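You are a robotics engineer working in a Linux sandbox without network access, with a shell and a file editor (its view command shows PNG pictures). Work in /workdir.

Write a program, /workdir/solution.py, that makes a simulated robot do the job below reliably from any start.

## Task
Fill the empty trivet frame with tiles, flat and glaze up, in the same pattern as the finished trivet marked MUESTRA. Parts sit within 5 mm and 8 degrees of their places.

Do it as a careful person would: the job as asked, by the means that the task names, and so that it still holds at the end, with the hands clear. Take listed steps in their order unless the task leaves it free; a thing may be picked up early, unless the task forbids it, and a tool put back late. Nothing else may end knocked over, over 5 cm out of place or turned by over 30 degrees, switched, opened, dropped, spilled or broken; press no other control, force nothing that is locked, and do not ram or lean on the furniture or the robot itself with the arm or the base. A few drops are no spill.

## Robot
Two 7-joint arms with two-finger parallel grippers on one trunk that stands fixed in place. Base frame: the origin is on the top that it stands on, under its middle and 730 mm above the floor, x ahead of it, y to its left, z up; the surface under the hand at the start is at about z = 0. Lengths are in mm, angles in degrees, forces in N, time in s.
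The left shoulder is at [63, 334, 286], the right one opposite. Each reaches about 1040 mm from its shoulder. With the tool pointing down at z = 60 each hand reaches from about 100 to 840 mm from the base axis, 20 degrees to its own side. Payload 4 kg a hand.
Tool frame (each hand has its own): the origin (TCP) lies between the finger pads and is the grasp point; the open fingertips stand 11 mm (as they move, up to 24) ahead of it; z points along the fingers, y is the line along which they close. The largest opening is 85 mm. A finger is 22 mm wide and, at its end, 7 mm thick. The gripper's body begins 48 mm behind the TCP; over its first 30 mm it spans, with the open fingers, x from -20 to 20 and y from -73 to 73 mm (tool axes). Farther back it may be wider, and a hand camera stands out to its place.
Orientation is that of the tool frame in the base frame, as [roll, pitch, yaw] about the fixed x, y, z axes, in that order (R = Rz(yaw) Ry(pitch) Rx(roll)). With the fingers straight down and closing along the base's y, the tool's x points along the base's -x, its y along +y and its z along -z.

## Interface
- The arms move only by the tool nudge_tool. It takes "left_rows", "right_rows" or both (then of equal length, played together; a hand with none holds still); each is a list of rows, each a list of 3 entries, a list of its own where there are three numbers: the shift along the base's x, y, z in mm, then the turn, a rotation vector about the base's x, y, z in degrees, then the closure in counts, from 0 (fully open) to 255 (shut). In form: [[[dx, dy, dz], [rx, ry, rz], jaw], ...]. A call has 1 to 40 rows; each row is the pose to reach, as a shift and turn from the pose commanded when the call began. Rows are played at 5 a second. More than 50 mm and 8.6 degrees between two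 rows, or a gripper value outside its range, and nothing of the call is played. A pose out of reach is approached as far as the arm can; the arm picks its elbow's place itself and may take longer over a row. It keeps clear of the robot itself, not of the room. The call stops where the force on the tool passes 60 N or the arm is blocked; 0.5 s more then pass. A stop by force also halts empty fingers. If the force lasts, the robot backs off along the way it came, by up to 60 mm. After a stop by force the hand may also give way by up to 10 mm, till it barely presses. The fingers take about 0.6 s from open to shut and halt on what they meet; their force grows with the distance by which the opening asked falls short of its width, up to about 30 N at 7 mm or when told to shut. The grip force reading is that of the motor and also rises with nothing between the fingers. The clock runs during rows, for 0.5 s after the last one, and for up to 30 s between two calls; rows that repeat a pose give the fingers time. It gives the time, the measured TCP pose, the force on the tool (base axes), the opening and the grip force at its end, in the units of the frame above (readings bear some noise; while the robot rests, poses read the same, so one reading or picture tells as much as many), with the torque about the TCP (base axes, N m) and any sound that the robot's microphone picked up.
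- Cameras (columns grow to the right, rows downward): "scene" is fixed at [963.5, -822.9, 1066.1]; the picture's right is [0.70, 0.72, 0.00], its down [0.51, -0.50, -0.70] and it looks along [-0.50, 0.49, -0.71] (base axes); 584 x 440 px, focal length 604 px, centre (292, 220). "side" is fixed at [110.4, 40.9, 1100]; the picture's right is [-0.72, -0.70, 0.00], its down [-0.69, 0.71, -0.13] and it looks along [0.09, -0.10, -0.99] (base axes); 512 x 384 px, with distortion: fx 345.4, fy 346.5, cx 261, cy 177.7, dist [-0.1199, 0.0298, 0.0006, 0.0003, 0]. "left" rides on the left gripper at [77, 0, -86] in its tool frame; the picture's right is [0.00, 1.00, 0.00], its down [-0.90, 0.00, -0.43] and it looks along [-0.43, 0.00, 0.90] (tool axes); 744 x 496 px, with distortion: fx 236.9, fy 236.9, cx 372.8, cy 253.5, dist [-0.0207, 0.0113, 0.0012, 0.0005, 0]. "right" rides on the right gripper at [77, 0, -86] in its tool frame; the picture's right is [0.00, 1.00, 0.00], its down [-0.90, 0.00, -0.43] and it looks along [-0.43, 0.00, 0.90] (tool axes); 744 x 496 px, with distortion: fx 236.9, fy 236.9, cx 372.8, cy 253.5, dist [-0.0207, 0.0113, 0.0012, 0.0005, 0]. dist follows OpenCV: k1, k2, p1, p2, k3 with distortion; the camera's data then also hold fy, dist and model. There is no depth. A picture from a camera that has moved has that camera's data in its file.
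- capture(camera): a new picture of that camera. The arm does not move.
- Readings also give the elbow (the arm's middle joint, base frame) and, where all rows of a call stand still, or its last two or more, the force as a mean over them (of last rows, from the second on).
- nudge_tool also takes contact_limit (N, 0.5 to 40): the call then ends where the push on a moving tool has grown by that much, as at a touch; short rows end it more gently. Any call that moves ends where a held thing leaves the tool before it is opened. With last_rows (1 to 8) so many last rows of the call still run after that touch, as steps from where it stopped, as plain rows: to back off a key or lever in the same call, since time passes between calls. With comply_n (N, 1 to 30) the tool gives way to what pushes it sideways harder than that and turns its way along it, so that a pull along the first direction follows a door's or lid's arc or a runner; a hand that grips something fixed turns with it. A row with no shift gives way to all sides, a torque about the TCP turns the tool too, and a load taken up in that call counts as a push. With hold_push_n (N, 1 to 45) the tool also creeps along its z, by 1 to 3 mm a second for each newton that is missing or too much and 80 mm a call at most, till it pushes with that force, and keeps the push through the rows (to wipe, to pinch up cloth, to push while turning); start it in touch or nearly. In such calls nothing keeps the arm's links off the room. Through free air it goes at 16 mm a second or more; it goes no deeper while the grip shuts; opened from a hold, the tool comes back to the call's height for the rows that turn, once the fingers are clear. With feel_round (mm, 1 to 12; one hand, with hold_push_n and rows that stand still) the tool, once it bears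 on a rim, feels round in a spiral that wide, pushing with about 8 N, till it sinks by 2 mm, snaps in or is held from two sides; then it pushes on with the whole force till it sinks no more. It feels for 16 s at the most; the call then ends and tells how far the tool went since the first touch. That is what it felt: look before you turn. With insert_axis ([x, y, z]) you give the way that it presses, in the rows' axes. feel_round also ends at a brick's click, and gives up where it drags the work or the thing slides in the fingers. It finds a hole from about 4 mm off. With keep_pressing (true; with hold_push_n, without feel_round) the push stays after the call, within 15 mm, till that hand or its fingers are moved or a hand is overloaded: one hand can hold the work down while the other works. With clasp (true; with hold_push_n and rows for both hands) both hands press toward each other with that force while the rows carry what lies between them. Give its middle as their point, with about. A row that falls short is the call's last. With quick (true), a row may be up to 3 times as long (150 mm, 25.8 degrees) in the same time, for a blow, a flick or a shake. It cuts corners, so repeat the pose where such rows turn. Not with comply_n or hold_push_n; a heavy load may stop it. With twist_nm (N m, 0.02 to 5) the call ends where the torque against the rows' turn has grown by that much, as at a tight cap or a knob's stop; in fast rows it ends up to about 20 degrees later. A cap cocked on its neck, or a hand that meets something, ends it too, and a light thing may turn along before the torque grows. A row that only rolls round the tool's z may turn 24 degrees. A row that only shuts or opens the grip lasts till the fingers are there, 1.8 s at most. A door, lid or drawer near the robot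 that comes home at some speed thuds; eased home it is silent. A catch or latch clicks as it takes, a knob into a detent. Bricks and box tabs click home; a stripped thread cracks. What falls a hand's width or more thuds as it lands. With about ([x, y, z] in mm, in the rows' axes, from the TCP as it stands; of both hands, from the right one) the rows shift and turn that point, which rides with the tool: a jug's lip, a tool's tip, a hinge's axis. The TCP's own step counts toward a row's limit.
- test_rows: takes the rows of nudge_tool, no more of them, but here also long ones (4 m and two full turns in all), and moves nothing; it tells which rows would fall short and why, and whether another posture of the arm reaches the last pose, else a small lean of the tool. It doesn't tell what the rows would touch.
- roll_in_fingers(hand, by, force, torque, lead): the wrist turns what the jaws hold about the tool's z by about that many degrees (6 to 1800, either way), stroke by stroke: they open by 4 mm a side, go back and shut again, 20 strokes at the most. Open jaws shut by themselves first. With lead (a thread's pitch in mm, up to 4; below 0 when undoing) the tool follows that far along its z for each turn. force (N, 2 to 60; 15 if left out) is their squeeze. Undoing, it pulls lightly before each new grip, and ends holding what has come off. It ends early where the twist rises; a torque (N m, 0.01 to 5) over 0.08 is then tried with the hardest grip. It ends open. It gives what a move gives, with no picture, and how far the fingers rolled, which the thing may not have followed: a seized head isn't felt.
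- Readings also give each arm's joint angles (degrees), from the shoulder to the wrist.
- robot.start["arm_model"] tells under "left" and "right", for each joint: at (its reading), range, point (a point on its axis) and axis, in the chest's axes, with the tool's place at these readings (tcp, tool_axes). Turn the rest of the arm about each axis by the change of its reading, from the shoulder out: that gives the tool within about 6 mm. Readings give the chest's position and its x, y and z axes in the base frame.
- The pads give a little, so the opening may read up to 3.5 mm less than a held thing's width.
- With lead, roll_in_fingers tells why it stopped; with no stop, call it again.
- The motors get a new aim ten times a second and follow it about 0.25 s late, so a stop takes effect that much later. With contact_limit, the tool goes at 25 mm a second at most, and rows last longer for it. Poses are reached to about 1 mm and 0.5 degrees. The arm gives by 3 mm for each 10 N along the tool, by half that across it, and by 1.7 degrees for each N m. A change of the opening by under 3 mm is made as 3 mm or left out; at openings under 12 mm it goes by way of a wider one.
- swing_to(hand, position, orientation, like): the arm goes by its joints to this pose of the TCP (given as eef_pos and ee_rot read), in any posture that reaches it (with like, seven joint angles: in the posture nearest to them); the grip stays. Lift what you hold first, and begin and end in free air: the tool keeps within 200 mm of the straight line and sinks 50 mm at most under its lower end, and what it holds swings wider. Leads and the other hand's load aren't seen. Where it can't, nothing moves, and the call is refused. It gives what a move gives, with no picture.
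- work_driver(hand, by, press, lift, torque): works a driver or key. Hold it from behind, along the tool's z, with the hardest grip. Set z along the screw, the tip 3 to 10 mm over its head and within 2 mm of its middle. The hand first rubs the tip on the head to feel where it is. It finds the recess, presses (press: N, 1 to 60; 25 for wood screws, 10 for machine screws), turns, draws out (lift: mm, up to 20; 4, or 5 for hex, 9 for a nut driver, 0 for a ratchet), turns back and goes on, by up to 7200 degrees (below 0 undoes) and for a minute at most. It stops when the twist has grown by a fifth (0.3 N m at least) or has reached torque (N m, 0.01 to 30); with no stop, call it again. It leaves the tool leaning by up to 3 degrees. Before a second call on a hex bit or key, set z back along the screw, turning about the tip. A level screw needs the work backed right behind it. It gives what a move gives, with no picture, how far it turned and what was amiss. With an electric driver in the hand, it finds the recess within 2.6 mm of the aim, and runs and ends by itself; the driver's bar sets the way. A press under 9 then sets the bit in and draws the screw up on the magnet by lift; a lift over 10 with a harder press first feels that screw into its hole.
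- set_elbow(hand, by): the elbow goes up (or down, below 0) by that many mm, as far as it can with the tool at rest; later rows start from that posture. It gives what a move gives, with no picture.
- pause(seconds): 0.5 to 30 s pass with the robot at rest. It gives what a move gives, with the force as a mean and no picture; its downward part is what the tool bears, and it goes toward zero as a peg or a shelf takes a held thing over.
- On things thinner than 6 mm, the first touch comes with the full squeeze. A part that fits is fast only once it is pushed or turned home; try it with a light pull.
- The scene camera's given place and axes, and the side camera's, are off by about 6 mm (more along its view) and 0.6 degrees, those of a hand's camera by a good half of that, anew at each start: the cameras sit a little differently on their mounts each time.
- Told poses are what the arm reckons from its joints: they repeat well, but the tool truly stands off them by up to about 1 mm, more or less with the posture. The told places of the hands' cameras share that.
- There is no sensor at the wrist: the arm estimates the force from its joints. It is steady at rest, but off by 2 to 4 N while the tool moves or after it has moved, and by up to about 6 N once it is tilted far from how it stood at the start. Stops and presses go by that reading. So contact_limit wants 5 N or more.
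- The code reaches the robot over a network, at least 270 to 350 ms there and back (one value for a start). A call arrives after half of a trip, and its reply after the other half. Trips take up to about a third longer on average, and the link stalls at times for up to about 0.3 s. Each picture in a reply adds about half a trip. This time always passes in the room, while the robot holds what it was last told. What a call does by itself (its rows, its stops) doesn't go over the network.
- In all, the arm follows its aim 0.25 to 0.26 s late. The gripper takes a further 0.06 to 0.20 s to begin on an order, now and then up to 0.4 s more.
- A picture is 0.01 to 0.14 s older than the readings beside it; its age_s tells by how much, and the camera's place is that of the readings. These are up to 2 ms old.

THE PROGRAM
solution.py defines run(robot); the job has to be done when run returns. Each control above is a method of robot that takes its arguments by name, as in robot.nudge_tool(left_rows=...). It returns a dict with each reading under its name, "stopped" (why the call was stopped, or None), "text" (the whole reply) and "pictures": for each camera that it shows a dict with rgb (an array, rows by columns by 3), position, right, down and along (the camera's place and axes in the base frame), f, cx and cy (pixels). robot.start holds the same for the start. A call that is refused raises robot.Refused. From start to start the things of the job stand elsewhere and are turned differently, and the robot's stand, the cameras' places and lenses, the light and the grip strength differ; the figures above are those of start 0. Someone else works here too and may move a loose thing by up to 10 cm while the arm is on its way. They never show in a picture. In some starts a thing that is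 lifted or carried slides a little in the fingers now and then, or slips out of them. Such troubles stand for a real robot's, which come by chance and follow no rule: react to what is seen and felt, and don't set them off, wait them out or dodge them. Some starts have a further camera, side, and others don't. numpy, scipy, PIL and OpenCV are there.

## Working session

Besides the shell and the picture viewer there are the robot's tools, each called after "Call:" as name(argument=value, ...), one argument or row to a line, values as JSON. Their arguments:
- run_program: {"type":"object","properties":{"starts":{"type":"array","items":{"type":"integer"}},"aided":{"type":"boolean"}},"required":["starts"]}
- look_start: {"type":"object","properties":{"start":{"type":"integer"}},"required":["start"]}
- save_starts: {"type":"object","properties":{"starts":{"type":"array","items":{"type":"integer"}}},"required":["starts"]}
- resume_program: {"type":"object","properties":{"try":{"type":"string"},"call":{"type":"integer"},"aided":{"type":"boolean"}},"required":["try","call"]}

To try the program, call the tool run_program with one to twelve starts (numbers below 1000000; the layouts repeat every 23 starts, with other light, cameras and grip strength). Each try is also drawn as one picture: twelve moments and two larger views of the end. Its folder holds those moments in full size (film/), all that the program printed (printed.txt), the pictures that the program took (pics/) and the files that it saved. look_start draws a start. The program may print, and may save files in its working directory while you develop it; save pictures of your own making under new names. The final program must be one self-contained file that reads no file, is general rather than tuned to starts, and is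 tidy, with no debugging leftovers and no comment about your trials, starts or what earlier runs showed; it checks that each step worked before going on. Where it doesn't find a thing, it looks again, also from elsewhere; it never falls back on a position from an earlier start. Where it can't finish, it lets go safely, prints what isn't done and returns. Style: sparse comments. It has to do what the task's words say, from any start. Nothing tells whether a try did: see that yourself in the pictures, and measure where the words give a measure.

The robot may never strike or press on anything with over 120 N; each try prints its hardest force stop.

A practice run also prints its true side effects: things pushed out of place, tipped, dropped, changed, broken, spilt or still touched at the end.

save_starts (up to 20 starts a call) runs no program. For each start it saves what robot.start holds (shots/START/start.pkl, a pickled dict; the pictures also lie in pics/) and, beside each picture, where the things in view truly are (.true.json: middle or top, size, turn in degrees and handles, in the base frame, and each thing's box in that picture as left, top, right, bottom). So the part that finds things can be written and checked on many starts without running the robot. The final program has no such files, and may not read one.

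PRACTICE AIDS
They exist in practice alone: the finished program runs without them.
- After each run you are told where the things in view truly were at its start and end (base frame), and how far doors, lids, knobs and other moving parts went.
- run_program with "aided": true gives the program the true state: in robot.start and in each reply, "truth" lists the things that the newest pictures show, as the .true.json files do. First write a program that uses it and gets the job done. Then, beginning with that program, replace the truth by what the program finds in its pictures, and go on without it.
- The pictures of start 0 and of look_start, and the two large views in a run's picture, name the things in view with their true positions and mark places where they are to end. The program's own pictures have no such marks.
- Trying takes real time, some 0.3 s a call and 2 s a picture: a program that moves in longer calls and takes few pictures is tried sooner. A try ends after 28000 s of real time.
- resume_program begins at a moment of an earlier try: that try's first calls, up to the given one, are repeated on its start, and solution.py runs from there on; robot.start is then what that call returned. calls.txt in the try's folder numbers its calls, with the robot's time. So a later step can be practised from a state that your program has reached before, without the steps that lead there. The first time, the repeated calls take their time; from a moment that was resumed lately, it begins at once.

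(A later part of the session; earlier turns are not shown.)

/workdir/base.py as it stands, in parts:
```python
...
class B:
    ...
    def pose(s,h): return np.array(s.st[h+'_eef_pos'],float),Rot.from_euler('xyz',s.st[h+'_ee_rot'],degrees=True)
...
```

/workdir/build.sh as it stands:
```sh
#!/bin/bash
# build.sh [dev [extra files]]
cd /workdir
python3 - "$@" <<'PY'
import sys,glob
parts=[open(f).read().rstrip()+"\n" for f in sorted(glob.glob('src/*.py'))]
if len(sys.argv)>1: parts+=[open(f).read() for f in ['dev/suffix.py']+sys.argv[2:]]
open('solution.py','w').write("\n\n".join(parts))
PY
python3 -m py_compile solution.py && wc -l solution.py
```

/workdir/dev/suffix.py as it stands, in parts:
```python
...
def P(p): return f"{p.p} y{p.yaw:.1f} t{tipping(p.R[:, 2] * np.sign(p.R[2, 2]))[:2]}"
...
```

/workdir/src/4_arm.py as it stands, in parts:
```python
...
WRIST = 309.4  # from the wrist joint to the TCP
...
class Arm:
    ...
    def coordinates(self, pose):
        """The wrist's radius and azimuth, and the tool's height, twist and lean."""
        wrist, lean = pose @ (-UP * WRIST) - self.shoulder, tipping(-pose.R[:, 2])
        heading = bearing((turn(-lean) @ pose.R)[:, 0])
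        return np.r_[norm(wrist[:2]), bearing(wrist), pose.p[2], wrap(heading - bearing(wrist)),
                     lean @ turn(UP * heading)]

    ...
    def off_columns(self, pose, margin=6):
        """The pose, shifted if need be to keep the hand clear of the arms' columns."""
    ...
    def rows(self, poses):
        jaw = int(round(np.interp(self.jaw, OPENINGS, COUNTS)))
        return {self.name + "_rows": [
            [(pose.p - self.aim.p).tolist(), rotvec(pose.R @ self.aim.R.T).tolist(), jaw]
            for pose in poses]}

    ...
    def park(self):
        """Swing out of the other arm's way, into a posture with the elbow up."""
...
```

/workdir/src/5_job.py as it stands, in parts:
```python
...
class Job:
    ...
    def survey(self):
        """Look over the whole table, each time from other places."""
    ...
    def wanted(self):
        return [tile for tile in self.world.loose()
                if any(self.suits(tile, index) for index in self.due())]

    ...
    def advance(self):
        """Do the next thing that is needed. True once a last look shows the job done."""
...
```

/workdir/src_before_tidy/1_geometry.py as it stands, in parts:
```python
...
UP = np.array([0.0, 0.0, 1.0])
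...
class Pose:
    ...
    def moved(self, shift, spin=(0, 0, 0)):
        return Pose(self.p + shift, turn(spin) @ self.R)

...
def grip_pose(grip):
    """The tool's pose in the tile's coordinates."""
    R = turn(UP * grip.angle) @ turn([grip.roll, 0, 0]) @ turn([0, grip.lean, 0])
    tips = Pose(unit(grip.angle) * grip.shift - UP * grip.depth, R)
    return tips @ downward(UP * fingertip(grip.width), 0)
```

Call:
run_program(
  starts=[112,113,114,115,116,117,118,119,120,121,122,123],
)

```text
start 112: the program ran to its end; ended at 727 s after 415 calls; force stops 0; side effects: none; picture: runs/026_start112/film.png
truly, at the start (base frame, mm): empty trivet frame middle [268.0, -12.0, 9.0], turned 87.0 degrees; green diamond tile middle [165.0, 181.0, 12.0], turned -69.0 degrees; yellow diamond tile middle [351.0, -187.0, 15.0], turned -89.0 degrees; green diamond tile middle [346.0, -274.0, 15.0], turned -24.0 degrees; yellow diamond tile middle [351.0, 197.0, 15.0], turned -95.0 degrees; green diamond tile middle [315.0, 315.0, 15.0], turned -88.0 degrees; yellow diamond tile middle [207.0, -166.0, 15.0], turned 113.0 degrees; green diamond tile middle [321.0, -393.0, 13.0], turned -125.0 degrees; yellow diamond tile middle [279.0, 197.0, 15.0], turned -97.0 degrees; blue square tile middle [246.0, 408.0, 13.0], turned -133.0 degrees; blue square tile middle [428.0, 278.0, 15.0], turned -180.0 degrees; blue square tile middle [252.0, -276.0, 15.0], turned -98.0 degrees; blue square tile middle [460.0, -337.0, 14.0], turned 153.0 degrees; black diamond tile middle [423.0, 197.0, 15.0], turned -97.0 degrees; finished trivet middle [475.0, 21.0, 28.0], turned -90.0 degrees; star tile board middle [315.0, 265.0, 4.0], turned -90.0 degrees
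truly, at the end (base frame, mm): empty trivet frame middle [268.0, -12.0, 9.0], turned 87.0 degrees; green diamond tile middle [308.0, 2.0, 17.0], turned -160.0 degrees; yellow diamond tile middle [250.0, -48.0, 17.0], turned -115.0 degrees; green diamond tile middle [282.0, -52.0, 17.0], turned -71.0 degrees; yellow diamond tile middle [232.0, 6.0, 17.0], turned -23.0 degrees; green diamond tile middle [255.0, 28.0, 17.0], turned -71.0 degrees; yellow diamond tile middle [304.0, -30.0, 17.0], turned 155.0 degrees; green diamond tile middle [228.0, -25.0, 17.0], turned 20.0 degrees; yellow diamond tile middle [287.0, 24.0, 17.0], turned -116.0 degrees; blue square tile middle [217.0, 45.0, 17.0], turned 177.0 degrees; blue square tile middle [326.0, 39.0, 17.0], turned 177.0 degrees; blue square tile middle [211.0, -63.0, 17.0], turned -93.0 degrees; blue square tile middle [319.0, -68.0, 17.0], turned 177.0 degrees; orange t-shirt middle [428.0, 558.0, 37.0], its own corners (two of the hem, then the upper outer ends) [[360.0, 557.0, 8.0], [416.0, 561.0, 8.0], [461.0, 464.0, 7.0], [373.0, 635.0, 7.0]], the middle of its top edge [531.0, 548.0, 8.0], 21% lying open; small wash basket middle [431.0, 549.0, 33.0], turned -90.0 degrees; star tile board middle [315.0, 265.0, 4.0], turned -90.0 degrees
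Done: all tiles lie flat in the sample's pattern.

start 113: the program ran to its end; ended at 681 s after 403 calls; force stops 0; side effects: none; picture: runs/026_start113/film.png
truly, at the start (base frame, mm): empty trivet frame middle [280.0, -237.0, 9.0], turned -92.0 degrees; green diamond tile middle [221.0, -72.0, 15.0], turned 88.0 degrees; yellow diamond tile middle [420.0, -642.0, 13.0], turned -110.0 degrees; green diamond tile middle [390.0, -449.0, 15.0], turned -63.0 degrees; yellow diamond tile middle [351.0, -53.0, 15.0], turned -95.0 degrees; green diamond tile middle [330.0, 100.0, 15.0], turned 162.0 degrees; yellow diamond tile middle [79.0, -561.0, 7.0], turned -123.0 degrees; green diamond tile middle [304.0, -601.0, 15.0], turned 175.0 degrees; yellow diamond tile middle [279.0, -53.0, 15.0], turned -97.0 degrees; blue square tile middle [223.0, 117.0, 15.0], turned -129.0 degrees; blue square tile middle [420.0, 89.0, 15.0], turned -59.0 degrees; blue square tile middle [253.0, -534.0, 15.0], turned -60.0 degrees; blue square tile middle [411.0, -554.0, 15.0], turned -87.0 degrees; black diamond tile middle [423.0, -53.0, 15.0], turned -97.0 degrees; star tile board middle [315.0, 15.0, 4.0], turned -90.0 degrees; cut tile board middle [318.0, -507.0, 4.0], turned -88.0 degrees
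truly, at the end (base frame, mm): empty trivet frame middle [280.0, -237.0, 9.0], turned -92.0 degrees; green diamond tile middle [265.0, -197.0, 17.0], turned 111.0 degrees; yellow diamond tile middle [317.0, -254.0, 17.0], turned -24.0 degrees; green diamond tile middle [320.0, -222.0, 17.0], turned 22.0 degrees; yellow diamond tile middle [243.0, -220.0, 17.0], turned -23.0 degrees; green diamond tile middle [294.0, -276.0, 17.0], turned 111.0 degrees; yellow diamond tile middle [298.0, -201.0, 17.0], turned 66.0 degrees; green diamond tile middle [240.0, -251.0, 17.0], turned -159.0 degrees; yellow diamond tile middle [262.0, -273.0, 17.0], turned -115.0 degrees; blue square tile middle [227.0, -181.0, 17.0], turned 178.0 degrees; blue square tile middle [224.0, -289.0, 17.0], turned -92.0 degrees; blue square tile middle [332.0, -292.0, 17.0], turned -2.0 degrees; blue square tile middle [336.0, -185.0, 17.0], turned -2.0 degrees; cut tile board middle [318.0, -507.0, 4.0], turned -88.0 degrees; black diamond tile middle [280.0, -440.0, 15.0], turned -95.0 degrees; orange t-shirt middle [427.0, 308.0, 37.0], its own corners (two of the hem, then the upper outer ends) [[359.0, 306.0, 8.0], [415.0, 310.0, 8.0], [459.0, 213.0, 7.0], [372.0, 385.0, 7.0]], the middle of its top edge [530.0, 297.0, 8.0], 21% lying open
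Trying again: the fingers did not close on the tile's flanks
Done: all tiles lie flat in the sample's pattern.

start 114: the program ran to its end; ended at 778 s after 431 calls; force stops 0; side effects: none; picture: runs/026_start114/film.png
truly, at the start (base frame, mm): empty trivet frame middle [244.0, -197.0, 9.0], turned 10.0 degrees; green diamond tile middle [303.0, 75.0, 15.0], turned -173.0 degrees; yellow diamond tile middle [337.0, -574.0, 15.0], turned -98.0 degrees; green diamond tile middle [427.0, -582.0, 15.0], turned 35.0 degrees; yellow diamond tile middle [351.0, -7.0, 15.0], turned -96.0 degrees; green diamond tile middle [303.0, 158.0, 15.0], turned -24.0 degrees; yellow diamond tile middle [214.0, -595.0, 13.0], turned 70.0 degrees; green diamond tile middle [443.0, -413.0, 15.0], turned -173.0 degrees; yellow diamond tile middle [285.0, -30.0, 15.0], turned -103.0 degrees; blue square tile middle [225.0, 113.0, 15.0], turned -87.0 degrees; blue square tile middle [212.0, 7.0, 15.0], turned -74.0 degrees; blue square tile middle [195.0, -447.0, 15.0], turned -179.0 degrees; blue square tile middle [462.0, -499.0, 14.0], turned -123.0 degrees; black diamond tile middle [423.0, -9.0, 15.0], turned -98.0 degrees; star tile board middle [316.0, 61.0, 4.0], turned -91.0 degrees; finished trivet middle [489.0, -207.0, 28.0], turned -93.0 degrees
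truly, at the end (base frame, mm): empty trivet frame middle [244.0, -197.0, 9.0], turned 10.0 degrees; green diamond tile middle [280.0, -173.0, 17.0], turned -146.0 degrees; yellow diamond tile middle [284.0, -206.0, 17.0], turned -12.0 degrees; green diamond tile middle [221.0, -161.0, 17.0], turned 123.0 degrees; yellow diamond tile middle [204.0, -188.0, 17.0], turned -11.0 degrees; green diamond tile middle [266.0, -232.0, 17.0], turned -56.0 degrees; yellow diamond tile middle [253.0, -157.0, 17.0], turned 79.0 degrees; green diamond tile middle [208.0, -219.0, 17.0], turned -146.0 degrees; yellow diamond tile middle [235.0, -235.0, 17.0], turned -102.0 degrees; blue square tile middle [201.0, -260.0, 17.0], turned -79.0 degrees; blue square tile middle [181.0, -154.0, 17.0], turned -79.0 degrees; blue square tile middle [306.0, -240.0, 17.0], turned -169.0 degrees; blue square tile middle [287.0, -134.0, 17.0], turned -80.0 degrees; cut tile board middle [315.0, -455.0, 4.0], turned -90.0 degrees; black diamond tile middle [279.0, -387.0, 15.0], turned -96.0 degrees; orange t-shirt middle [426.0, 358.0, 37.0], its own corners (two of the hem, then the upper outer ends) [[359.0, 356.0, 8.0], [415.0, 360.0, 8.0], [459.0, 263.0, 7.0], [372.0, 435.0, 7.0]], the middle of its top edge [530.0, 347.0, 8.0], 21% lying open
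Done: all tiles lie flat in the sample's pattern.

start 115: the program ran to its end; ended at 771 s after 449 calls; force stops 0; side effects: none; picture: runs/026_start115/film.png
truly, at the start (base frame, mm): empty trivet frame middle [252.0, -96.0, 9.0], turned -92.0 degrees; green diamond tile middle [203.0, 79.0, 15.0], turned -86.0 degrees; yellow diamond tile middle [338.0, -257.0, 15.0], turned 75.0 degrees; green diamond tile middle [425.0, -307.0, 15.0], turned -22.0 degrees; yellow diamond tile middle [347.0, 90.0, 15.0], turned -90.0 degrees; green diamond tile middle [340.0, 170.0, 15.0], turned -171.0 degrees; yellow diamond tile middle [207.0, -287.0, 15.0], turned -83.0 degrees; green diamond tile middle [422.0, -496.0, 11.0], turned -164.0 degrees; yellow diamond tile middle [275.0, 85.0, 15.0], turned -92.0 degrees; blue square tile middle [226.0, 163.0, 15.0], turned 124.0 degrees; blue square tile middle [363.0, 236.0, 15.0], turned 71.0 degrees; blue square tile middle [180.0, -421.0, 15.0], turned 32.0 degrees; blue square tile middle [351.0, -408.0, 15.0], turned -6.0 degrees; black diamond tile middle [419.0, 96.0, 15.0], turned -93.0 degrees; finished trivet middle [517.0, -113.0, 28.0], turned -93.0 degrees; star tile board middle [306.0, 155.0, 4.0], turned -86.0 degrees
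truly, at the end (base frame, mm): empty trivet frame middle [172.0, -97.0, 9.0], turned -104.0 degrees; green diamond tile middle [178.0, -139.0, 17.0], turned -81.0 degrees; yellow diamond tile middle [205.0, -122.0, 17.0], turned 144.0 degrees; green diamond tile middle [213.0, -90.0, 17.0], turned 9.0 degrees; yellow diamond tile middle [139.0, -72.0, 17.0], turned -37.0 degrees; green diamond tile middle [130.0, -103.0, 17.0], turned -171.0 degrees; yellow diamond tile middle [148.0, -129.0, 17.0], turned -127.0 degrees; green diamond tile middle [166.0, -55.0, 17.0], turned -81.0 degrees; yellow diamond tile middle [196.0, -64.0, 17.0], turned -126.0 degrees; blue square tile middle [238.0, -57.0, 17.0], turned 76.0 degrees; blue square tile middle [212.0, -162.0, 17.0], turned -14.0 degrees; blue square tile middle [106.0, -136.0, 17.0], turned 76.0 degrees; blue square tile middle [133.0, -31.0, 17.0], turned -14.0 degrees; orange t-shirt middle [427.0, 458.0, 37.0], its own corners (two of the hem, then the upper outer ends) [[359.0, 456.0, 8.0], [415.0, 460.0, 8.0], [459.0, 363.0, 7.0], [372.0, 535.0, 7.0]], the middle of its top edge [530.0, 447.0, 8.0], 21% lying open; small wash basket middle [430.0, 448.0, 33.0], turned -90.0 degrees; cut tile board middle [315.0, -355.0, 4.0], turned -90.0 degrees
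Trying again: the views of the frame disagree
Trying again: the tile slipped out of the fingers
Trying again: the tile slipped out of the fingers
Trying again: the tile slipped out of the fingers
Done: all tiles lie flat in the sample's pattern.

start 116: the program ran to its end; ended at 650 s after 388 calls; force stops 0; side effects: none; picture: runs/026_start116/film.png
truly, at the start (base frame, mm): empty trivet frame middle [270.0, -148.0, 9.0], turned -90.0 degrees; green diamond tile middle [223.0, 34.0, 15.0], turned -91.0 degrees; yellow diamond tile middle [351.0, -337.0, 15.0], turned -89.0 degrees; green diamond tile middle [458.0, -338.0, 14.0], turned -138.0 degrees; yellow diamond tile middle [367.0, 31.0, 15.0], turned -96.0 degrees; green diamond tile middle [362.0, 125.0, 15.0], turned 102.0 degrees; yellow diamond tile middle [234.0, -463.0, 15.0], turned 143.0 degrees; green diamond tile middle [427.0, -444.0, 15.0], turned -13.0 degrees; yellow diamond tile middle [295.0, 32.0, 15.0], turned -98.0 degrees; blue square tile middle [241.0, 151.0, 15.0], turned -88.0 degrees; blue square tile middle [454.0, 206.0, 15.0], turned -111.0 degrees; blue square tile middle [84.0, -454.0, 7.0], turned -2.0 degrees; blue square tile middle [445.0, -530.0, 15.0], turned 99.0 degrees; black diamond tile middle [439.0, 29.0, 15.0], turned -98.0 degrees; finished trivet middle [484.0, -158.0, 28.0], turned -90.0 degrees; cut tile board middle [315.0, -405.0, 4.0], turned -90.0 degrees
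truly, at the end (base frame, mm): empty trivet frame middle [270.0, -148.0, 9.0], turned -90.0 degrees; green diamond tile middle [230.0, -164.0, 17.0], turned -158.0 degrees; yellow diamond tile middle [307.0, -164.0, 17.0], turned -23.0 degrees; green diamond tile middle [286.0, -187.0, 17.0], turned -68.0 degrees; yellow diamond tile middle [255.0, -185.0, 17.0], turned -113.0 degrees; green diamond tile middle [254.0, -109.0, 17.0], turned 112.0 degrees; yellow diamond tile middle [232.0, -132.0, 17.0], turned 157.0 degrees; green diamond tile middle [309.0, -132.0, 17.0], turned 22.0 degrees; yellow diamond tile middle [286.0, -111.0, 17.0], turned -113.0 degrees; blue square tile middle [216.0, -201.0, 17.0], turned -90.0 degrees; blue square tile middle [324.0, -94.0, 17.0], turned -90.0 degrees; blue square tile middle [216.0, -93.0, 17.0], turned 90.0 degrees; blue square tile middle [323.0, -202.0, 17.0], turned -180.0 degrees; cut tile board middle [315.0, -405.0, 4.0], turned -90.0 degrees; orange t-shirt middle [427.0, 408.0, 37.0], its own corners (two of the hem, then the upper outer ends) [[359.0, 406.0, 8.0], [415.0, 410.0, 8.0], [459.0, 313.0, 7.0], [372.0, 485.0, 7.0]], the middle of its top edge [530.0, 397.0, 8.0], 21% lying open; black diamond tile middle [279.0, -337.0, 15.0], turned -96.0 degrees
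Trying again: the fingers have no room over a tile
Done: all tiles lie flat in the sample's pattern.

start 117: the program ran to its end; ended at 700 s after 407 calls; force stops 0; side effects: none; picture: runs/026_start117/film.png
truly, at the start (base frame, mm): empty trivet frame middle [258.0, -195.0, 9.0], turned -103.0 degrees; green diamond tile middle [224.0, 19.0, 15.0], turned -163.0 degrees; yellow diamond tile middle [351.0, -387.0, 15.0], turned -89.0 degrees; green diamond tile middle [423.0, -387.0, 15.0], turned -99.0 degrees; yellow diamond tile middle [351.0, -3.0, 15.0], turned -95.0 degrees; green diamond tile middle [330.0, 142.0, 15.0], turned 71.0 degrees; yellow diamond tile middle [176.0, -589.0, 14.0], turned -131.0 degrees; green diamond tile middle [442.0, -566.0, 15.0], turned -171.0 degrees; yellow diamond tile middle [460.0, 168.0, 14.0], turned -145.0 degrees; blue square tile middle [243.0, 161.0, 15.0], turned 97.0 degrees; blue square tile middle [402.0, 85.0, 15.0], turned 84.0 degrees; blue square tile middle [253.0, -570.0, 15.0], turned 14.0 degrees; blue square tile middle [368.0, -498.0, 15.0], turned -42.0 degrees; black diamond tile middle [423.0, -3.0, 15.0], turned -97.0 degrees; finished trivet middle [484.0, -212.0, 28.0], turned -92.0 degrees; cut tile board middle [315.0, -455.0, 4.0], turned -90.0 degrees
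truly, at the end (base frame, mm): empty trivet frame middle [258.0, -195.0, 9.0], turned -103.0 degrees; green diamond tile middle [215.0, -201.0, 17.0], turned -170.0 degrees; yellow diamond tile middle [290.0, -219.0, 17.0], turned -36.0 degrees; green diamond tile middle [300.0, -188.0, 17.0], turned 10.0 degrees; yellow diamond tile middle [281.0, -163.0, 17.0], turned -125.0 degrees; green diamond tile middle [264.0, -236.0, 17.0], turned 99.0 degrees; yellow diamond tile middle [225.0, -170.0, 17.0], turned -36.0 degrees; green diamond tile middle [251.0, -152.0, 17.0], turned -81.0 degrees; yellow diamond tile middle [233.0, -227.0, 17.0], turned 54.0 degrees; blue square tile middle [217.0, -129.0, 17.0], turned 76.0 degrees; blue square tile middle [297.0, -260.0, 17.0], turned 77.0 degrees; blue square tile middle [193.0, -235.0, 17.0], turned 77.0 degrees; blue square tile middle [323.0, -154.0, 17.0], turned -14.0 degrees; cut tile board middle [315.0, -455.0, 4.0], turned -90.0 degrees; black diamond tile middle [279.0, -387.0, 15.0], turned -96.0 degrees; orange t-shirt middle [427.0, 358.0, 37.0], its own corners (two of the hem, then the upper outer ends) [[359.0, 356.0, 8.0], [415.0, 360.0, 8.0], [459.0, 263.0, 7.0], [372.0, 435.0, 7.0]], the middle of its top edge [530.0, 347.0, 8.0], 21% lying open
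Trying again: the tile has slid in the fingers
Done: all tiles lie flat in the sample's pattern.

start 118: the program ran to its end; ended at 641 s after 372 calls; force stops 0; side effects: none; picture: runs/026_start118/film.png
truly, at the start (base frame, mm): empty trivet frame middle [288.0, -199.0, 9.0], turned -85.0 degrees; green diamond tile middle [186.0, 15.0, 15.0], turned 2.0 degrees; yellow diamond tile middle [348.0, -459.0, 15.0], turned -83.0 degrees; green diamond tile middle [429.0, -445.0, 15.0], turned 70.0 degrees; yellow diamond tile middle [351.0, -3.0, 15.0], turned -95.0 degrees; green diamond tile middle [304.0, 136.0, 15.0], turned -159.0 degrees; yellow diamond tile middle [240.0, -480.0, 15.0], turned -22.0 degrees; green diamond tile middle [320.0, -578.0, 15.0], turned 179.0 degrees; yellow diamond tile middle [267.0, -9.0, 15.0], turned 69.0 degrees; blue square tile middle [215.0, 132.0, 15.0], turned -133.0 degrees; blue square tile middle [450.0, 121.0, 15.0], turned -90.0 degrees; blue square tile middle [83.0, -504.0, 7.0], turned -68.0 degrees; blue square tile middle [421.0, -556.0, 15.0], turned -46.0 degrees; black diamond tile middle [423.0, -3.0, 15.0], turned -97.0 degrees; star tile board middle [315.0, 65.0, 4.0], turned -90.0 degrees; finished trivet middle [499.0, -180.0, 28.0], turned -91.0 degrees
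truly, at the end (base frame, mm): empty trivet frame middle [288.0, -199.0, 9.0], turned -85.0 degrees; green diamond tile middle [250.0, -219.0, 17.0], turned 27.0 degrees; yellow diamond tile middle [325.0, -211.0, 17.0], turned -17.0 degrees; green diamond tile middle [306.0, -237.0, 17.0], turned 118.0 degrees; yellow diamond tile middle [301.0, -160.0, 17.0], turned -108.0 degrees; green diamond tile middle [270.0, -162.0, 17.0], turned 117.0 degrees; yellow diamond tile middle [250.0, -186.0, 17.0], turned -18.0 degrees; green diamond tile middle [326.0, -180.0, 17.0], turned -152.0 degrees; yellow diamond tile middle [275.0, -238.0, 17.0], turned 71.0 degrees; blue square tile middle [229.0, -150.0, 17.0], turned -175.0 degrees; blue square tile middle [238.0, -258.0, 17.0], turned -175.0 degrees; blue square tile middle [337.0, -141.0, 17.0], turned 95.0 degrees; blue square tile middle [346.0, -248.0, 17.0], turned 5.0 degrees; cut tile board middle [328.0, -459.0, 4.0], turned -87.0 degrees; black diamond tile middle [289.0, -393.0, 15.0], turned -94.0 degrees; orange t-shirt middle [427.0, 358.0, 37.0], its own corners (two of the hem, then the upper outer ends) [[359.0, 356.0, 8.0], [415.0, 360.0, 8.0], [459.0, 263.0, 7.0], [372.0, 435.0, 7.0]], the middle of its top edge [530.0, 347.0, 8.0], 21% lying open
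Trying again: the tile has slid in the fingers
Done: all tiles lie flat in the sample's pattern.

start 119: the program ran to its end; ended at 635 s after 360 calls; force stops 0; side effects: none; picture: runs/026_start119/film.png
truly, at the start (base frame, mm): empty trivet frame middle [281.0, -248.0, 9.0], turned -89.0 degrees; green diamond tile middle [207.0, -3.0, 15.0], turned -90.0 degrees; yellow diamond tile middle [348.0, -449.0, 15.0], turned -72.0 degrees; green diamond tile middle [446.0, -378.0, 13.0], turned 16.0 degrees; yellow diamond tile middle [351.0, -3.0, 15.0], turned -95.0 degrees; green diamond tile middle [336.0, 147.0, 15.0], turned -34.0 degrees; yellow diamond tile middle [149.0, -577.0, 7.0], turned 88.0 degrees; green diamond tile middle [328.0, -576.0, 15.0], turned 9.0 degrees; yellow diamond tile middle [292.0, -44.0, 15.0], turned 85.0 degrees; blue square tile middle [244.0, 157.0, 15.0], turned 91.0 degrees; blue square tile middle [423.0, 139.0, 15.0], turned -63.0 degrees; blue square tile middle [215.0, -470.0, 15.0], turned 42.0 degrees; blue square tile middle [418.0, -566.0, 15.0], turned 74.0 degrees; cut tile board middle [334.0, -524.0, 4.0], turned -73.0 degrees; black diamond tile middle [280.0, -470.0, 15.0], turned -79.0 degrees; black diamond tile middle [423.0, -3.0, 15.0], turned -97.0 degrees
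truly, at the end (base frame, mm): empty trivet frame middle [281.0, -248.0, 9.0], turned -89.0 degrees; green diamond tile middle [265.0, -210.0, 17.0], turned -66.0 degrees; yellow diamond tile middle [318.0, -262.0, 17.0], turned -21.0 degrees; green diamond tile middle [242.0, -265.0, 17.0], turned 24.0 degrees; yellow diamond tile middle [244.0, -233.0, 17.0], turned -20.0 degrees; green diamond tile middle [298.0, -287.0, 17.0], turned -66.0 degrees; yellow diamond tile middle [296.0, -211.0, 17.0], turned -110.0 degrees; green diamond tile middle [319.0, -232.0, 17.0], turned 24.0 degrees; yellow diamond tile middle [265.0, -284.0, 17.0], turned 69.0 degrees; blue square tile middle [225.0, -196.0, 17.0], turned 91.0 degrees; blue square tile middle [228.0, -303.0, 17.0], turned -88.0 degrees; blue square tile middle [334.0, -193.0, 17.0], turned 92.0 degrees; blue square tile middle [336.0, -301.0, 17.0], turned 91.0 degrees; black diamond tile middle [280.0, -470.0, 15.0], turned -79.0 degrees; cut tile board middle [334.0, -524.0, 4.0], turned -73.0 degrees; orange t-shirt middle [427.0, 358.0, 37.0], its own corners (two of the hem, then the upper outer ends) [[359.0, 356.0, 8.0], [415.0, 360.0, 8.0], [459.0, 263.0, 7.0], [372.0, 435.0, 7.0]], the middle of its top edge [530.0, 347.0, 8.0], 21% lying open
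Done: all tiles lie flat in the sample's pattern.

start 120: the program ran to its end; ended at 555 s after 337 calls; force stops 0; side effects: none; picture: runs/026_start120/film.png
truly, at the start (base frame, mm): empty trivet frame middle [276.0, -136.0, 9.0], turned -95.0 degrees; green diamond tile middle [192.0, 29.0, 15.0], turned 17.0 degrees; yellow diamond tile middle [338.0, -341.0, 15.0], turned -88.0 degrees; green diamond tile middle [434.0, -383.0, 15.0], turned 123.0 degrees; yellow diamond tile middle [351.0, 47.0, 15.0], turned -95.0 degrees; green diamond tile middle [329.0, 157.0, 15.0], turned -116.0 degrees; yellow diamond tile middle [215.0, -543.0, 15.0], turned 8.0 degrees; green diamond tile middle [335.0, -532.0, 15.0], turned -76.0 degrees; yellow diamond tile middle [279.0, 47.0, 15.0], turned -97.0 degrees; blue square tile middle [256.0, 165.0, 15.0], turned -161.0 degrees; blue square tile middle [428.0, 130.0, 15.0], turned -34.0 degrees; blue square tile middle [223.0, -443.0, 15.0], turned -33.0 degrees; blue square tile middle [405.0, -481.0, 15.0], turned -91.0 degrees; black diamond tile middle [423.0, 47.0, 15.0], turned -97.0 degrees; finished trivet middle [520.0, -132.0, 28.0], turned -84.0 degrees; star tile board middle [315.0, 115.0, 4.0], turned -90.0 degrees
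truly, at the end (base frame, mm): empty trivet frame middle [276.0, -136.0, 9.0], turned -96.0 degrees; green diamond tile middle [236.0, -147.0, 17.0], turned 17.0 degrees; yellow diamond tile middle [311.0, -156.0, 17.0], turned -29.0 degrees; green diamond tile middle [288.0, -176.0, 17.0], turned 107.0 degrees; yellow diamond tile middle [257.0, -171.0, 17.0], turned -118.0 degrees; green diamond tile middle [317.0, -123.0, 17.0], turned -162.0 degrees; yellow diamond tile middle [240.0, -115.0, 17.0], turned 153.0 degrees; green diamond tile middle [265.0, -95.0, 17.0], turned -73.0 degrees; yellow diamond tile middle [296.0, -100.0, 17.0], turned -118.0 degrees; blue square tile middle [218.0, -185.0, 17.0], turned 175.0 degrees; blue square tile middle [335.0, -87.0, 17.0], turned -96.0 degrees; blue square tile middle [228.0, -76.0, 17.0], turned 84.0 degrees; blue square tile middle [325.0, -195.0, 17.0], turned -95.0 degrees; cut tile board middle [315.0, -427.0, 4.0], turned -92.0 degrees; black diamond tile middle [282.0, -358.0, 15.0], turned -99.0 degrees; orange t-shirt middle [427.0, 408.0, 37.0], its own corners (two of the hem, then the upper outer ends) [[359.0, 406.0, 8.0], [415.0, 410.0, 8.0], [459.0, 313.0, 7.0], [372.0, 485.0, 7.0]], the middle of its top edge [530.0, 397.0, 8.0], 21% lying open
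Done: all tiles lie flat in the sample's pattern.

start 121: the program ran to its end; ended at 686 s after 400 calls; force stops 0; side effects: none; picture: runs/026_start121/film.png
truly, at the start (base frame, mm): empty trivet frame middle [282.0, -5.0, 9.0], turned -90.0 degrees; green diamond tile middle [217.0, 155.0, 15.0], turned 97.0 degrees; yellow diamond tile middle [433.0, -278.0, 15.0], turned -33.0 degrees; green diamond tile middle [377.0, -174.0, 15.0], turned -60.0 degrees; yellow diamond tile middle [358.0, 188.0, 15.0], turned -96.0 degrees; green diamond tile middle [330.0, 289.0, 15.0], turned 17.0 degrees; yellow diamond tile middle [170.0, -388.0, 13.0], turned -169.0 degrees; green diamond tile middle [288.0, -289.0, 15.0], turned -170.0 degrees; yellow diamond tile middle [286.0, 190.0, 15.0], turned -98.0 degrees; blue square tile middle [239.0, 359.0, 15.0], turned 1.0 degrees; blue square tile middle [424.0, 343.0, 15.0], turned 149.0 degrees; blue square tile middle [164.0, -274.0, 13.0], turned -37.0 degrees; blue square tile middle [380.0, -384.0, 14.0], turned 24.0 degrees; finished trivet middle [504.0, 12.0, 28.0], turned -92.0 degrees; cut tile board middle [312.0, -250.0, 4.0], turned -89.0 degrees; black diamond tile middle [430.0, 187.0, 15.0], turned -98.0 degrees
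truly, at the end (base frame, mm): empty trivet frame middle [282.0, -5.0, 9.0], turned -90.0 degrees; green diamond tile middle [321.0, 10.0, 17.0], turned 23.0 degrees; yellow diamond tile middle [319.0, -22.0, 17.0], turned -22.0 degrees; green diamond tile middle [298.0, -45.0, 17.0], turned -67.0 degrees; yellow diamond tile middle [265.0, -42.0, 17.0], turned -113.0 degrees; green diamond tile middle [266.0, 34.0, 17.0], turned -68.0 degrees; yellow diamond tile middle [246.0, 11.0, 17.0], turned -23.0 degrees; green diamond tile middle [243.0, -21.0, 17.0], turned -158.0 degrees; yellow diamond tile middle [298.0, 31.0, 17.0], turned -113.0 degrees; blue square tile middle [228.0, 49.0, 17.0], turned 0.0 degrees; blue square tile middle [336.0, 48.0, 17.0], turned 90.0 degrees; blue square tile middle [335.0, -60.0, 17.0], turned -91.0 degrees; blue square tile middle [227.0, -58.0, 17.0], turned 89.0 degrees; orange t-shirt middle [427.0, 558.0, 37.0], its own corners (two of the hem, then the upper outer ends) [[359.0, 556.0, 8.0], [415.0, 560.0, 8.0], [460.0, 463.0, 7.0], [372.0, 635.0, 7.0]], the middle of its top edge [530.0, 547.0, 8.0], 21% lying open; small wash basket middle [430.0, 548.0, 33.0], turned -90.0 degrees; star tile board middle [323.0, 257.0, 4.0], turned -91.0 degrees
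Trying again: the fingers did not close on the tile's flanks
Done: all tiles lie flat in the sample's pattern.

start 122: the program ran to its end; ended at 273 s after 156 calls; force stops 0; side effects: none; picture: runs/026_start122/film.png
truly, at the start (base frame, mm): empty trivet frame middle [231.0, -190.0, 9.0], turned -80.0 degrees; green diamond tile middle [170.0, 14.0, 13.0], turned 98.0 degrees; yellow diamond tile middle [351.0, -387.0, 15.0], turned -89.0 degrees; green diamond tile middle [432.0, -333.0, 15.0], turned 178.0 degrees; yellow diamond tile middle [351.0, -3.0, 15.0], turned -95.0 degrees; green diamond tile middle [363.0, 159.0, 15.0], turned 78.0 degrees; yellow diamond tile middle [190.0, -572.0, 15.0], turned 142.0 degrees; green diamond tile middle [304.0, -464.0, 15.0], turned 8.0 degrees; yellow diamond tile middle [248.0, 15.0, 15.0], turned 21.0 degrees; blue square tile middle [254.0, 107.0, 15.0], turned -43.0 degrees; blue square tile middle [437.0, 102.0, 15.0], turned -15.0 degrees; blue square tile middle [122.0, -477.0, 7.0], turned 150.0 degrees; blue square tile middle [334.0, -591.0, 14.0], turned -142.0 degrees; black diamond tile middle [423.0, -3.0, 15.0], turned -97.0 degrees; star tile board middle [315.0, 65.0, 4.0], turned -90.0 degrees; cut tile board middle [315.0, -455.0, 4.0], turned -90.0 degrees
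truly, at the end (base frame, mm): empty trivet frame middle [231.0, -190.0, 9.0], turned -80.0 degrees; green diamond tile middle [170.0, 14.0, 13.0], turned 99.0 degrees; yellow diamond tile middle [351.0, -387.0, 15.0], turned -89.0 degrees; green diamond tile middle [432.0, -333.0, 15.0], turned 178.0 degrees; yellow diamond tile middle [351.0, -3.0, 15.0], turned -95.0 degrees; green diamond tile middle [363.0, 159.0, 15.0], turned 78.0 degrees; yellow diamond tile middle [190.0, -572.0, 15.0], turned 142.0 degrees; green diamond tile middle [304.0, -464.0, 15.0], turned 8.0 degrees; yellow diamond tile middle [248.0, 15.0, 15.0], turned 21.0 degrees; blue square tile middle [169.0, -146.0, 17.0], turned -80.0 degrees; blue square tile middle [186.0, -252.0, 17.0], turned -80.0 degrees; blue square tile middle [122.0, -477.0, 7.0], turned 150.0 degrees; blue square tile middle [334.0, -591.0, 14.0], turned -142.0 degrees; black diamond tile middle [279.0, -387.0, 15.0], turned -96.0 degrees; cut tile board middle [315.0, -455.0, 4.0], turned -90.0 degrees
Trying again: the arm fell short
Trying again: the arm fell short
Trying again: the arm fell short
Trying again: the arm fell short
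Trying again: the arm fell short
Trying again: the arm fell short
Trying again: the arm fell short
Trying again: the arm fell short
Trying again: the arm fell short
Trying again: the arm fell short
Trying again: the arm fell short
Trying again: the arm fell short
Trying again: the arm fell short
Trying again: the arm fell short
Trying again: the arm fell short
Trying again: the arm fell short
Trying again: the arm fell short
Trying again: the arm fell short
Trying again: the arm fell short
Trying again: the arm fell short
Trying again: the arm fell short
Trying again: the arm fell short
Trying again: the arm fell short
Trying again: the arm fell short
Not done: 2 of the 12 tiles are seated.

start 123: the program ran to its end; ended at 922 s after 511 calls; force stops 0; side effects: none; picture: runs/026_start123/film.png
truly, at the start (base frame, mm): empty trivet frame middle [238.0, -251.0, 9.0], turned -93.0 degrees; green diamond tile middle [172.0, -81.0, 14.0], turned -30.0 degrees; yellow diamond tile middle [436.0, -385.0, 15.0], turned -146.0 degrees; green diamond tile middle [402.0, -638.0, 15.0], turned -83.0 degrees; yellow diamond tile middle [351.0, -53.0, 15.0], turned -95.0 degrees; green diamond tile middle [321.0, 103.0, 15.0], turned -101.0 degrees; yellow diamond tile middle [211.0, -497.0, 15.0], turned 0.0 degrees; green diamond tile middle [354.0, -425.0, 15.0], turned 80.0 degrees; yellow diamond tile middle [283.0, -30.0, 15.0], turned -77.0 degrees; blue square tile middle [249.0, 90.0, 15.0], turned -30.0 degrees; blue square tile middle [392.0, 109.0, 15.0], turned -140.0 degrees; blue square tile middle [97.0, -563.0, 7.0], turned -161.0 degrees; blue square tile middle [442.0, -467.0, 15.0], turned -177.0 degrees; cut tile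 board middle [326.0, -514.0, 4.0], turned -86.0 degrees; black diamond tile middle [423.0, -53.0, 15.0], turned -97.0 degrees; black diamond tile middle [286.0, -448.0, 15.0], turned -93.0 degrees
truly, at the end (base frame, mm): empty trivet frame middle [238.0, -251.0, 9.0], turned -93.0 degrees; green diamond tile middle [199.0, -264.0, 17.0], turned 20.0 degrees; yellow diamond tile middle [274.0, -269.0, 17.0], turned 155.0 degrees; green diamond tile middle [252.0, -291.0, 17.0], turned -70.0 degrees; yellow diamond tile middle [257.0, -215.0, 17.0], turned -116.0 degrees; green diamond tile middle [225.0, -212.0, 17.0], turned -70.0 degrees; yellow diamond tile middle [202.0, -233.0, 17.0], turned 156.0 degrees; green diamond tile middle [278.0, -237.0, 17.0], turned -159.0 degrees; yellow diamond tile middle [220.0, -286.0, 17.0], turned -115.0 degrees; blue square tile middle [187.0, -195.0, 17.0], turned -91.0 degrees; blue square tile middle [182.0, -303.0, 17.0], turned 177.0 degrees; blue square tile middle [289.0, -307.0, 17.0], turned -93.0 degrees; blue square tile middle [294.0, -200.0, 17.0], turned 177.0 degrees; cut tile board middle [326.0, -514.0, 4.0], turned -86.0 degrees; black diamond tile middle [286.0, -448.0, 15.0], turned -93.0 degrees; orange t-shirt middle [427.0, 308.0, 37.0], its own corners (two of the hem, then the upper outer ends) [[359.0, 306.0, 8.0], [415.0, 310.0, 8.0], [459.0, 213.0, 7.0], [372.0, 385.0, 7.0]], the middle of its top edge [530.0, 297.0, 8.0], 21% lying open
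Trying again: the fingers did not close on the tile's flanks
Trying again: the tile slipped out of the fingers
Trying again: the fingers met something on their way down
Done: all tiles lie flat in the sample's pattern.
```

```bash
cd /workdir && sed -n '92,116p' runs/026_start122/calls.txt | cut -c1-260; tail -3 runs/026_start122/calls.txt | cut -c1-260; ls runs/026_start122/pics | tail -4; cat dev/mks.py
```

```text
92 178.4 s nudge_tool
93 178.8 s capture
94 180.3 s nudge_tool
95 185.0 s nudge_tool
96 185.3 s capture
97 187.4 s nudge_tool
98 188.7 s nudge_tool
99 190.0 s nudge_tool
100 193.4 s nudge_tool
101 193.8 s capture
102 195.5 s nudge_tool
103 197.0 s nudge_tool
104 199.2 s nudge_tool
105 200.5 s nudge_tool
106 202.0 s nudge_tool
107 202.4 s capture
108 206.5 s nudge_tool
109 207.6 s nudge_tool
110 209.3 s nudge_tool
111 210.3 s nudge_tool
112 212.2 s nudge_tool
113 213.3 s nudge_tool
114 215.0 s nudge_tool
115 216.1 s nudge_tool
116 217.8 s nudge_tool
154 270.4 s nudge_tool
155 271.5 s nudge_tool
156 272.5 s nudge_tool
125_left.json
125_left.png
132_left.json
132_left.png
# mks.py run:call ... -> picks the state whose tool poses match the resumed moment
import sys,pickle,numpy as np,re
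S={}
for a in sys.argv[1:]:
    n,c=a.split(':'); 
    V=[d for d in pickle.load(open(f'/workdir/runs/{n}/views.pkl','rb')) if d['call']<=int(c)]
    o=[[d for d in V if d['hand']==h][-1] for h in('left','right')]+[V[-1]]
    t=[float(l.split()[1]) for l in open(f'/workdir/runs/{n}/calls.txt') if l.split()[0]==c][0]
    S[t]=[dict(hand=d['hand'],pattern=d['pattern'],**{k:d[k] and [x.tolist() for x in d[k]] for k in('frame','sample','mount')}) for d in o]
print('STATES =',S)
print('''_work = Job.work
def work(job): restore(job, STATES[nearest(STATES, job.robot.r.start["t"])], 0); _work(job)
Job.work = work''')
```

View /workdir/runs/026_start122/film.png

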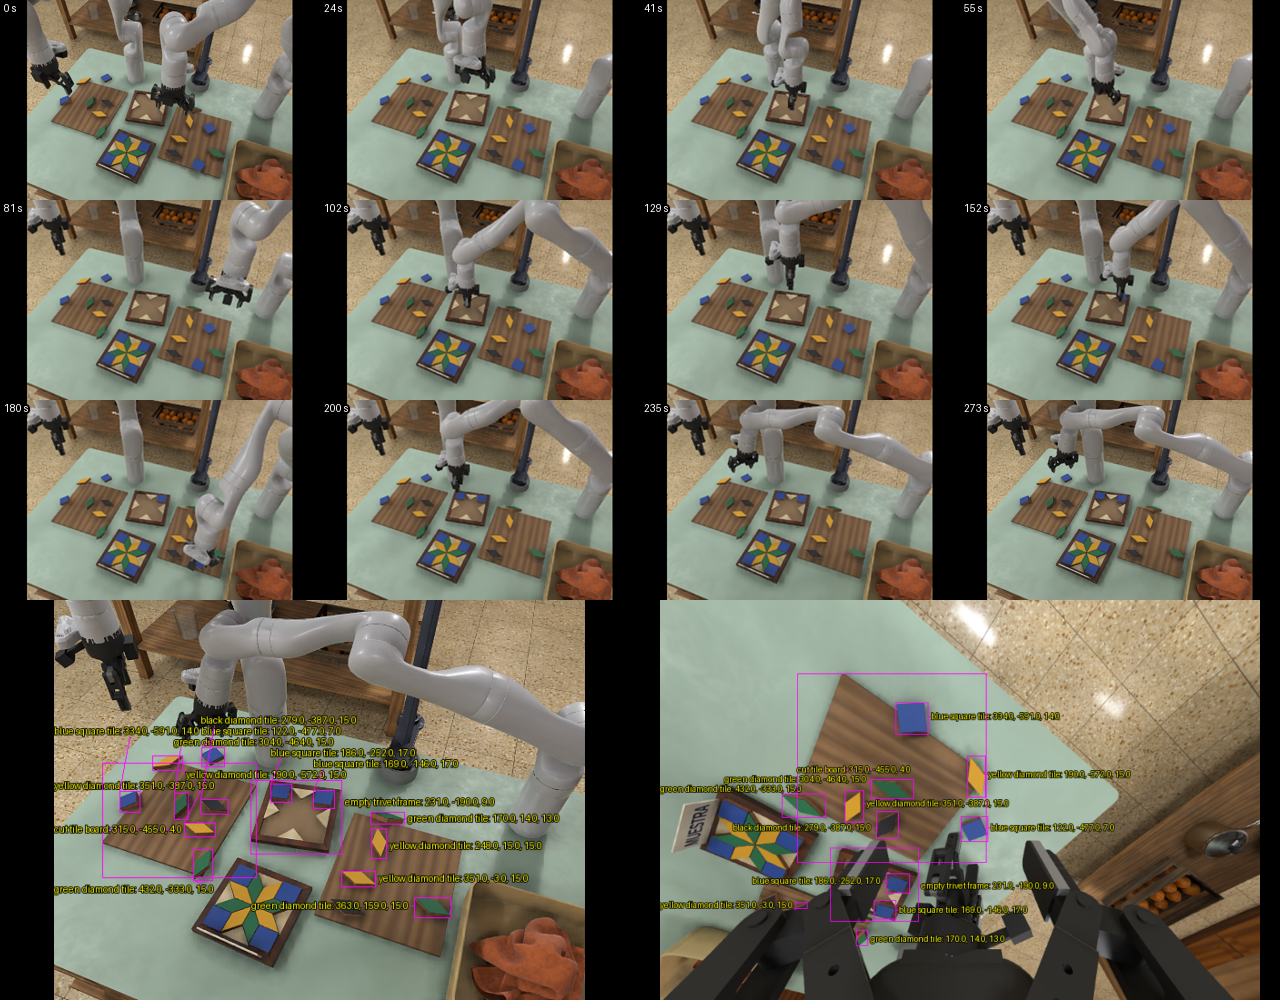

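```bash
cd /workdir && cat > /tmp/x.py <<'EOF'
def work(job):
    arm = job.arm = job.arms[1]; job.arms[0].parked = True
    print("pose", P(arm.pose), arm.coordinates(arm.pose), job.robot.start["left_joint angles"], job.robot.start["right_joint angles"], arm.columns, arm.shoulder)
    for z in (140, 180, 220):
        goal = arm.off_columns(arm.aim.moved(UP * (z - arm.aim.p[2])))
        print(z, goal.p, job.robot.test_rows(**arm.rows([goal]))["text"][:400])
    try: arm.park()
    except Setback as e: print(e, job.robot.last["text"][:500])
    print("pose", P(arm.pose), arm.coordinates(arm.pose))
    return True
Job.work = work
Job.withdraw = lambda s: None
EOF
./build.sh dev /tmp/x.py; for f in 107 125 132; do python3 -c "
import json; d=json.load(open('runs/026_start122/pics/${f}_left.json')); print({k:d[k] for k in ('position','along','right')})"; done
```

```text
1913 solution.py
{'position': [178.3, -202.7, 186.4], 'along': [-0.0734, 0.424, -0.9027], 'right': [-0.9863, -0.1651, 0.0026]}
{'position': [200.2, -327.3, 128.7], 'along': [-0.0679, 0.4241, -0.9031], 'right': [-0.9866, -0.163, -0.0024]}
{'position': [194.4, -309.2, 185.9], 'along': [-0.0726, 0.4209, -0.9042], 'right': [-0.9858, -0.1683, 0.0008]}
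```

Call:
resume_program(
  try="026_start122",
  call=107,
)

```text
start 122: the program ran to its end; ended at 205 s after 3 calls; force stops 0; side effects: none; picture: runs/027_start122/film.png
truly, at the start (base frame, mm): empty trivet frame middle [231.0, -190.0, 9.0], turned -80.0 degrees; green diamond tile middle [170.0, 14.0, 13.0], turned 98.0 degrees; yellow diamond tile middle [351.0, -387.0, 15.0], turned -89.0 degrees; green diamond tile middle [432.0, -333.0, 15.0], turned 178.0 degrees; yellow diamond tile middle [351.0, -3.0, 15.0], turned -95.0 degrees; green diamond tile middle [363.0, 159.0, 15.0], turned 78.0 degrees; yellow diamond tile middle [190.0, -572.0, 15.0], turned 142.0 degrees; green diamond tile middle [304.0, -464.0, 15.0], turned 8.0 degrees; yellow diamond tile middle [248.0, 15.0, 15.0], turned 21.0 degrees; blue square tile middle [254.0, 107.0, 15.0], turned -43.0 degrees; blue square tile middle [437.0, 102.0, 15.0], turned -15.0 degrees; blue square tile middle [122.0, -477.0, 7.0], turned 150.0 degrees; blue square tile middle [334.0, -591.0, 14.0], turned -142.0 degrees; black diamond tile middle [423.0, -3.0, 15.0], turned -97.0 degrees; star tile board middle [315.0, 65.0, 4.0], turned -90.0 degrees; cut tile board middle [315.0, -455.0, 4.0], turned -90.0 degrees
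truly, at the end (base frame, mm): empty trivet frame middle [231.0, -190.0, 9.0], turned -80.0 degrees; green diamond tile middle [170.0, 14.0, 13.0], turned 99.0 degrees; yellow diamond tile middle [351.0, -387.0, 15.0], turned -89.0 degrees; green diamond tile middle [432.0, -333.0, 15.0], turned 178.0 degrees; yellow diamond tile middle [351.0, -3.0, 15.0], turned -95.0 degrees; green diamond tile middle [363.0, 159.0, 15.0], turned 78.0 degrees; yellow diamond tile middle [190.0, -572.0, 15.0], turned 142.0 degrees; green diamond tile middle [304.0, -464.0, 15.0], turned 8.0 degrees; yellow diamond tile middle [248.0, 15.0, 15.0], turned 21.0 degrees; blue square tile middle [169.0, -146.0, 17.0], turned -80.0 degrees; blue square tile middle [186.0, -252.0, 17.0], turned -80.0 degrees; blue square tile middle [122.0, -477.0, 7.0], turned 150.0 degrees; blue square tile middle [334.0, -591.0, 14.0], turned -142.0 degrees; black diamond tile middle [279.0, -387.0, 15.0], turned -96.0 degrees; cut tile board middle [315.0, -455.0, 4.0], turned -90.0 degrees; finished trivet middle [490.0, -185.0, 28.0], turned -94.0 degrees
Traceback (most recent call last):
  File "solution.py", line 1895, in run
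    done = job.work(); job.withdraw(); print("Done" if done else ("NOT DONE", job.missing()))
  File "solution.py", line 1904, in work
    print("pose", P(arm.pose), arm.coordinates(arm.pose), job.robot.start["left_joint angles"], job.robot.start["right_joint angles"], arm.columns, arm.shoulder)
                                                          ^^^^^^^^^
AttributeError: 'Job' object has no attribute 'robot'
Traceback (most recent call last):
  File "solution.py", line 1895, in run
    done = job.work(); job.withdraw(); print("Done" if done else ("NOT DONE", job.missing()))
  File "solution.py", line 1904, in work
    print("pose", P(arm.pose), arm.coordinates(arm.pose), job.robot.start["left_joint angles"], job.robot.start["right_joint angles"], arm.columns, arm.shoulder)
                                                          ^^^^^^^^^
AttributeError: 'Job' object has no attribute 'robot'
```

```bash
cd /workdir && sed -i 's/job\.robot\.r/job.arms[0].robot.r/' dev/mks.py && cat > /tmp/x.py <<'EOF'
def work(job):
    robot = job.arms[0].robot
    job.survey()
    plans = job.plans(job.arms, job.wanted())
    for p in plans[:4] + [q for q in plans if q.arm.name == "right"][:2]: print(p.arm.name, "%.1f" % p.cost, p.tile.pose.p, np.array(p.grip), p.index, p.tile.pose @ grip_pose(p.grip) @ (-UP * WRIST))
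    arm = job.arm
    try: job.advance()
    except Setback as e: print(e, robot.last["text"][:700])
    print("pose", P(arm.pose), arm.coordinates(arm.pose), arm.columns, arm.shoulder)
    return True
Job.work = work
Job.withdraw = lambda s: None
EOF
./build.sh dev /tmp/x.py
```

```text
1913 solution.py
```

Call:
resume_program(
  try="026_start122",
  call=107,
)

```text
start 122: the program ran to its end; ended at 329 s after 67 calls; force stops 0; side effects: none; picture: runs/028_start122/film.png
truly, at the start (base frame, mm): empty trivet frame middle [231.0, -190.0, 9.0], turned -80.0 degrees; green diamond tile middle [170.0, 14.0, 13.0], turned 98.0 degrees; yellow diamond tile middle [351.0, -387.0, 15.0], turned -89.0 degrees; green diamond tile middle [432.0, -333.0, 15.0], turned 178.0 degrees; yellow diamond tile middle [351.0, -3.0, 15.0], turned -95.0 degrees; green diamond tile middle [363.0, 159.0, 15.0], turned 78.0 degrees; yellow diamond tile middle [190.0, -572.0, 15.0], turned 142.0 degrees; green diamond tile middle [304.0, -464.0, 15.0], turned 8.0 degrees; yellow diamond tile middle [248.0, 15.0, 15.0], turned 21.0 degrees; blue square tile middle [254.0, 107.0, 15.0], turned -43.0 degrees; blue square tile middle [437.0, 102.0, 15.0], turned -15.0 degrees; blue square tile middle [122.0, -477.0, 7.0], turned 150.0 degrees; blue square tile middle [334.0, -591.0, 14.0], turned -142.0 degrees; black diamond tile middle [423.0, -3.0, 15.0], turned -97.0 degrees; star tile board middle [315.0, 65.0, 4.0], turned -90.0 degrees; cut tile board middle [315.0, -455.0, 4.0], turned -90.0 degrees
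truly, at the end (base frame, mm): empty trivet frame middle [231.0, -190.0, 9.0], turned -80.0 degrees; green diamond tile middle [170.0, 14.0, 13.0], turned 99.0 degrees; yellow diamond tile middle [351.0, -387.0, 15.0], turned -89.0 degrees; green diamond tile middle [432.0, -333.0, 15.0], turned 178.0 degrees; yellow diamond tile middle [351.0, -3.0, 15.0], turned -95.0 degrees; green diamond tile middle [363.0, 159.0, 15.0], turned 78.0 degrees; yellow diamond tile middle [190.0, -572.0, 15.0], turned 142.0 degrees; green diamond tile middle [304.0, -464.0, 15.0], turned 8.0 degrees; yellow diamond tile middle [248.0, 15.0, 15.0], turned 21.0 degrees; blue square tile middle [169.0, -146.0, 17.0], turned -80.0 degrees; blue square tile middle [186.0, -252.0, 17.0], turned -80.0 degrees; blue square tile middle [122.0, -477.0, 7.0], turned 150.0 degrees; blue square tile middle [334.0, -591.0, 14.0], turned -142.0 degrees; black diamond tile middle [279.0, -387.0, 15.0], turned -96.0 degrees; cut tile board middle [315.0, -455.0, 4.0], turned -90.0 degrees; black diamond tile middle [423.0, -3.0, 15.0], turned -97.0 degrees
left 13.7 [ 123.1 -476.9   14. ] [-45.   42.8  56.8   7.    0.  -24.    0. ] None [ 191.7 -360.9  309.6]
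left 13.7 [ 123.1 -476.9   14. ] [-45.   42.8  56.8   4.    0.  -24.    0. ] None [ 191.7 -360.9  312.6]
left 14.1 [ 123.1 -476.9   14. ] [-45.   42.8  49.8   7.    0.  -24.    0. ] None [ 191.7 -360.9  309.6]
left 14.1 [ 123.1 -476.9   14. ] [-45.   42.8  49.8   4.    0.  -24.    0. ] None [ 191.7 -360.9  312.6]
right 14.5 [ 334.2 -593.    21. ] [-45.   42.8  56.8   7.    0.  -12.    0. ] None [ 290.  -618.9  341.3]
right 14.5 [ 334.2 -593.    21. ] [-45.   42.8  56.8   9.    0.  -12.    0. ] None [ 290.  -618.4  339.3]
pose [ 224.2 -172.4  199.1] y-71.9 t[0.1 0. ] [529.1 -71.9 199.1   0.    0.    0.1   0. ] {'left': array([ 60., 330.,   0.]), 'right': array([  60., -330.,    0.])} [ 60.  330.  285.8]
Done
```

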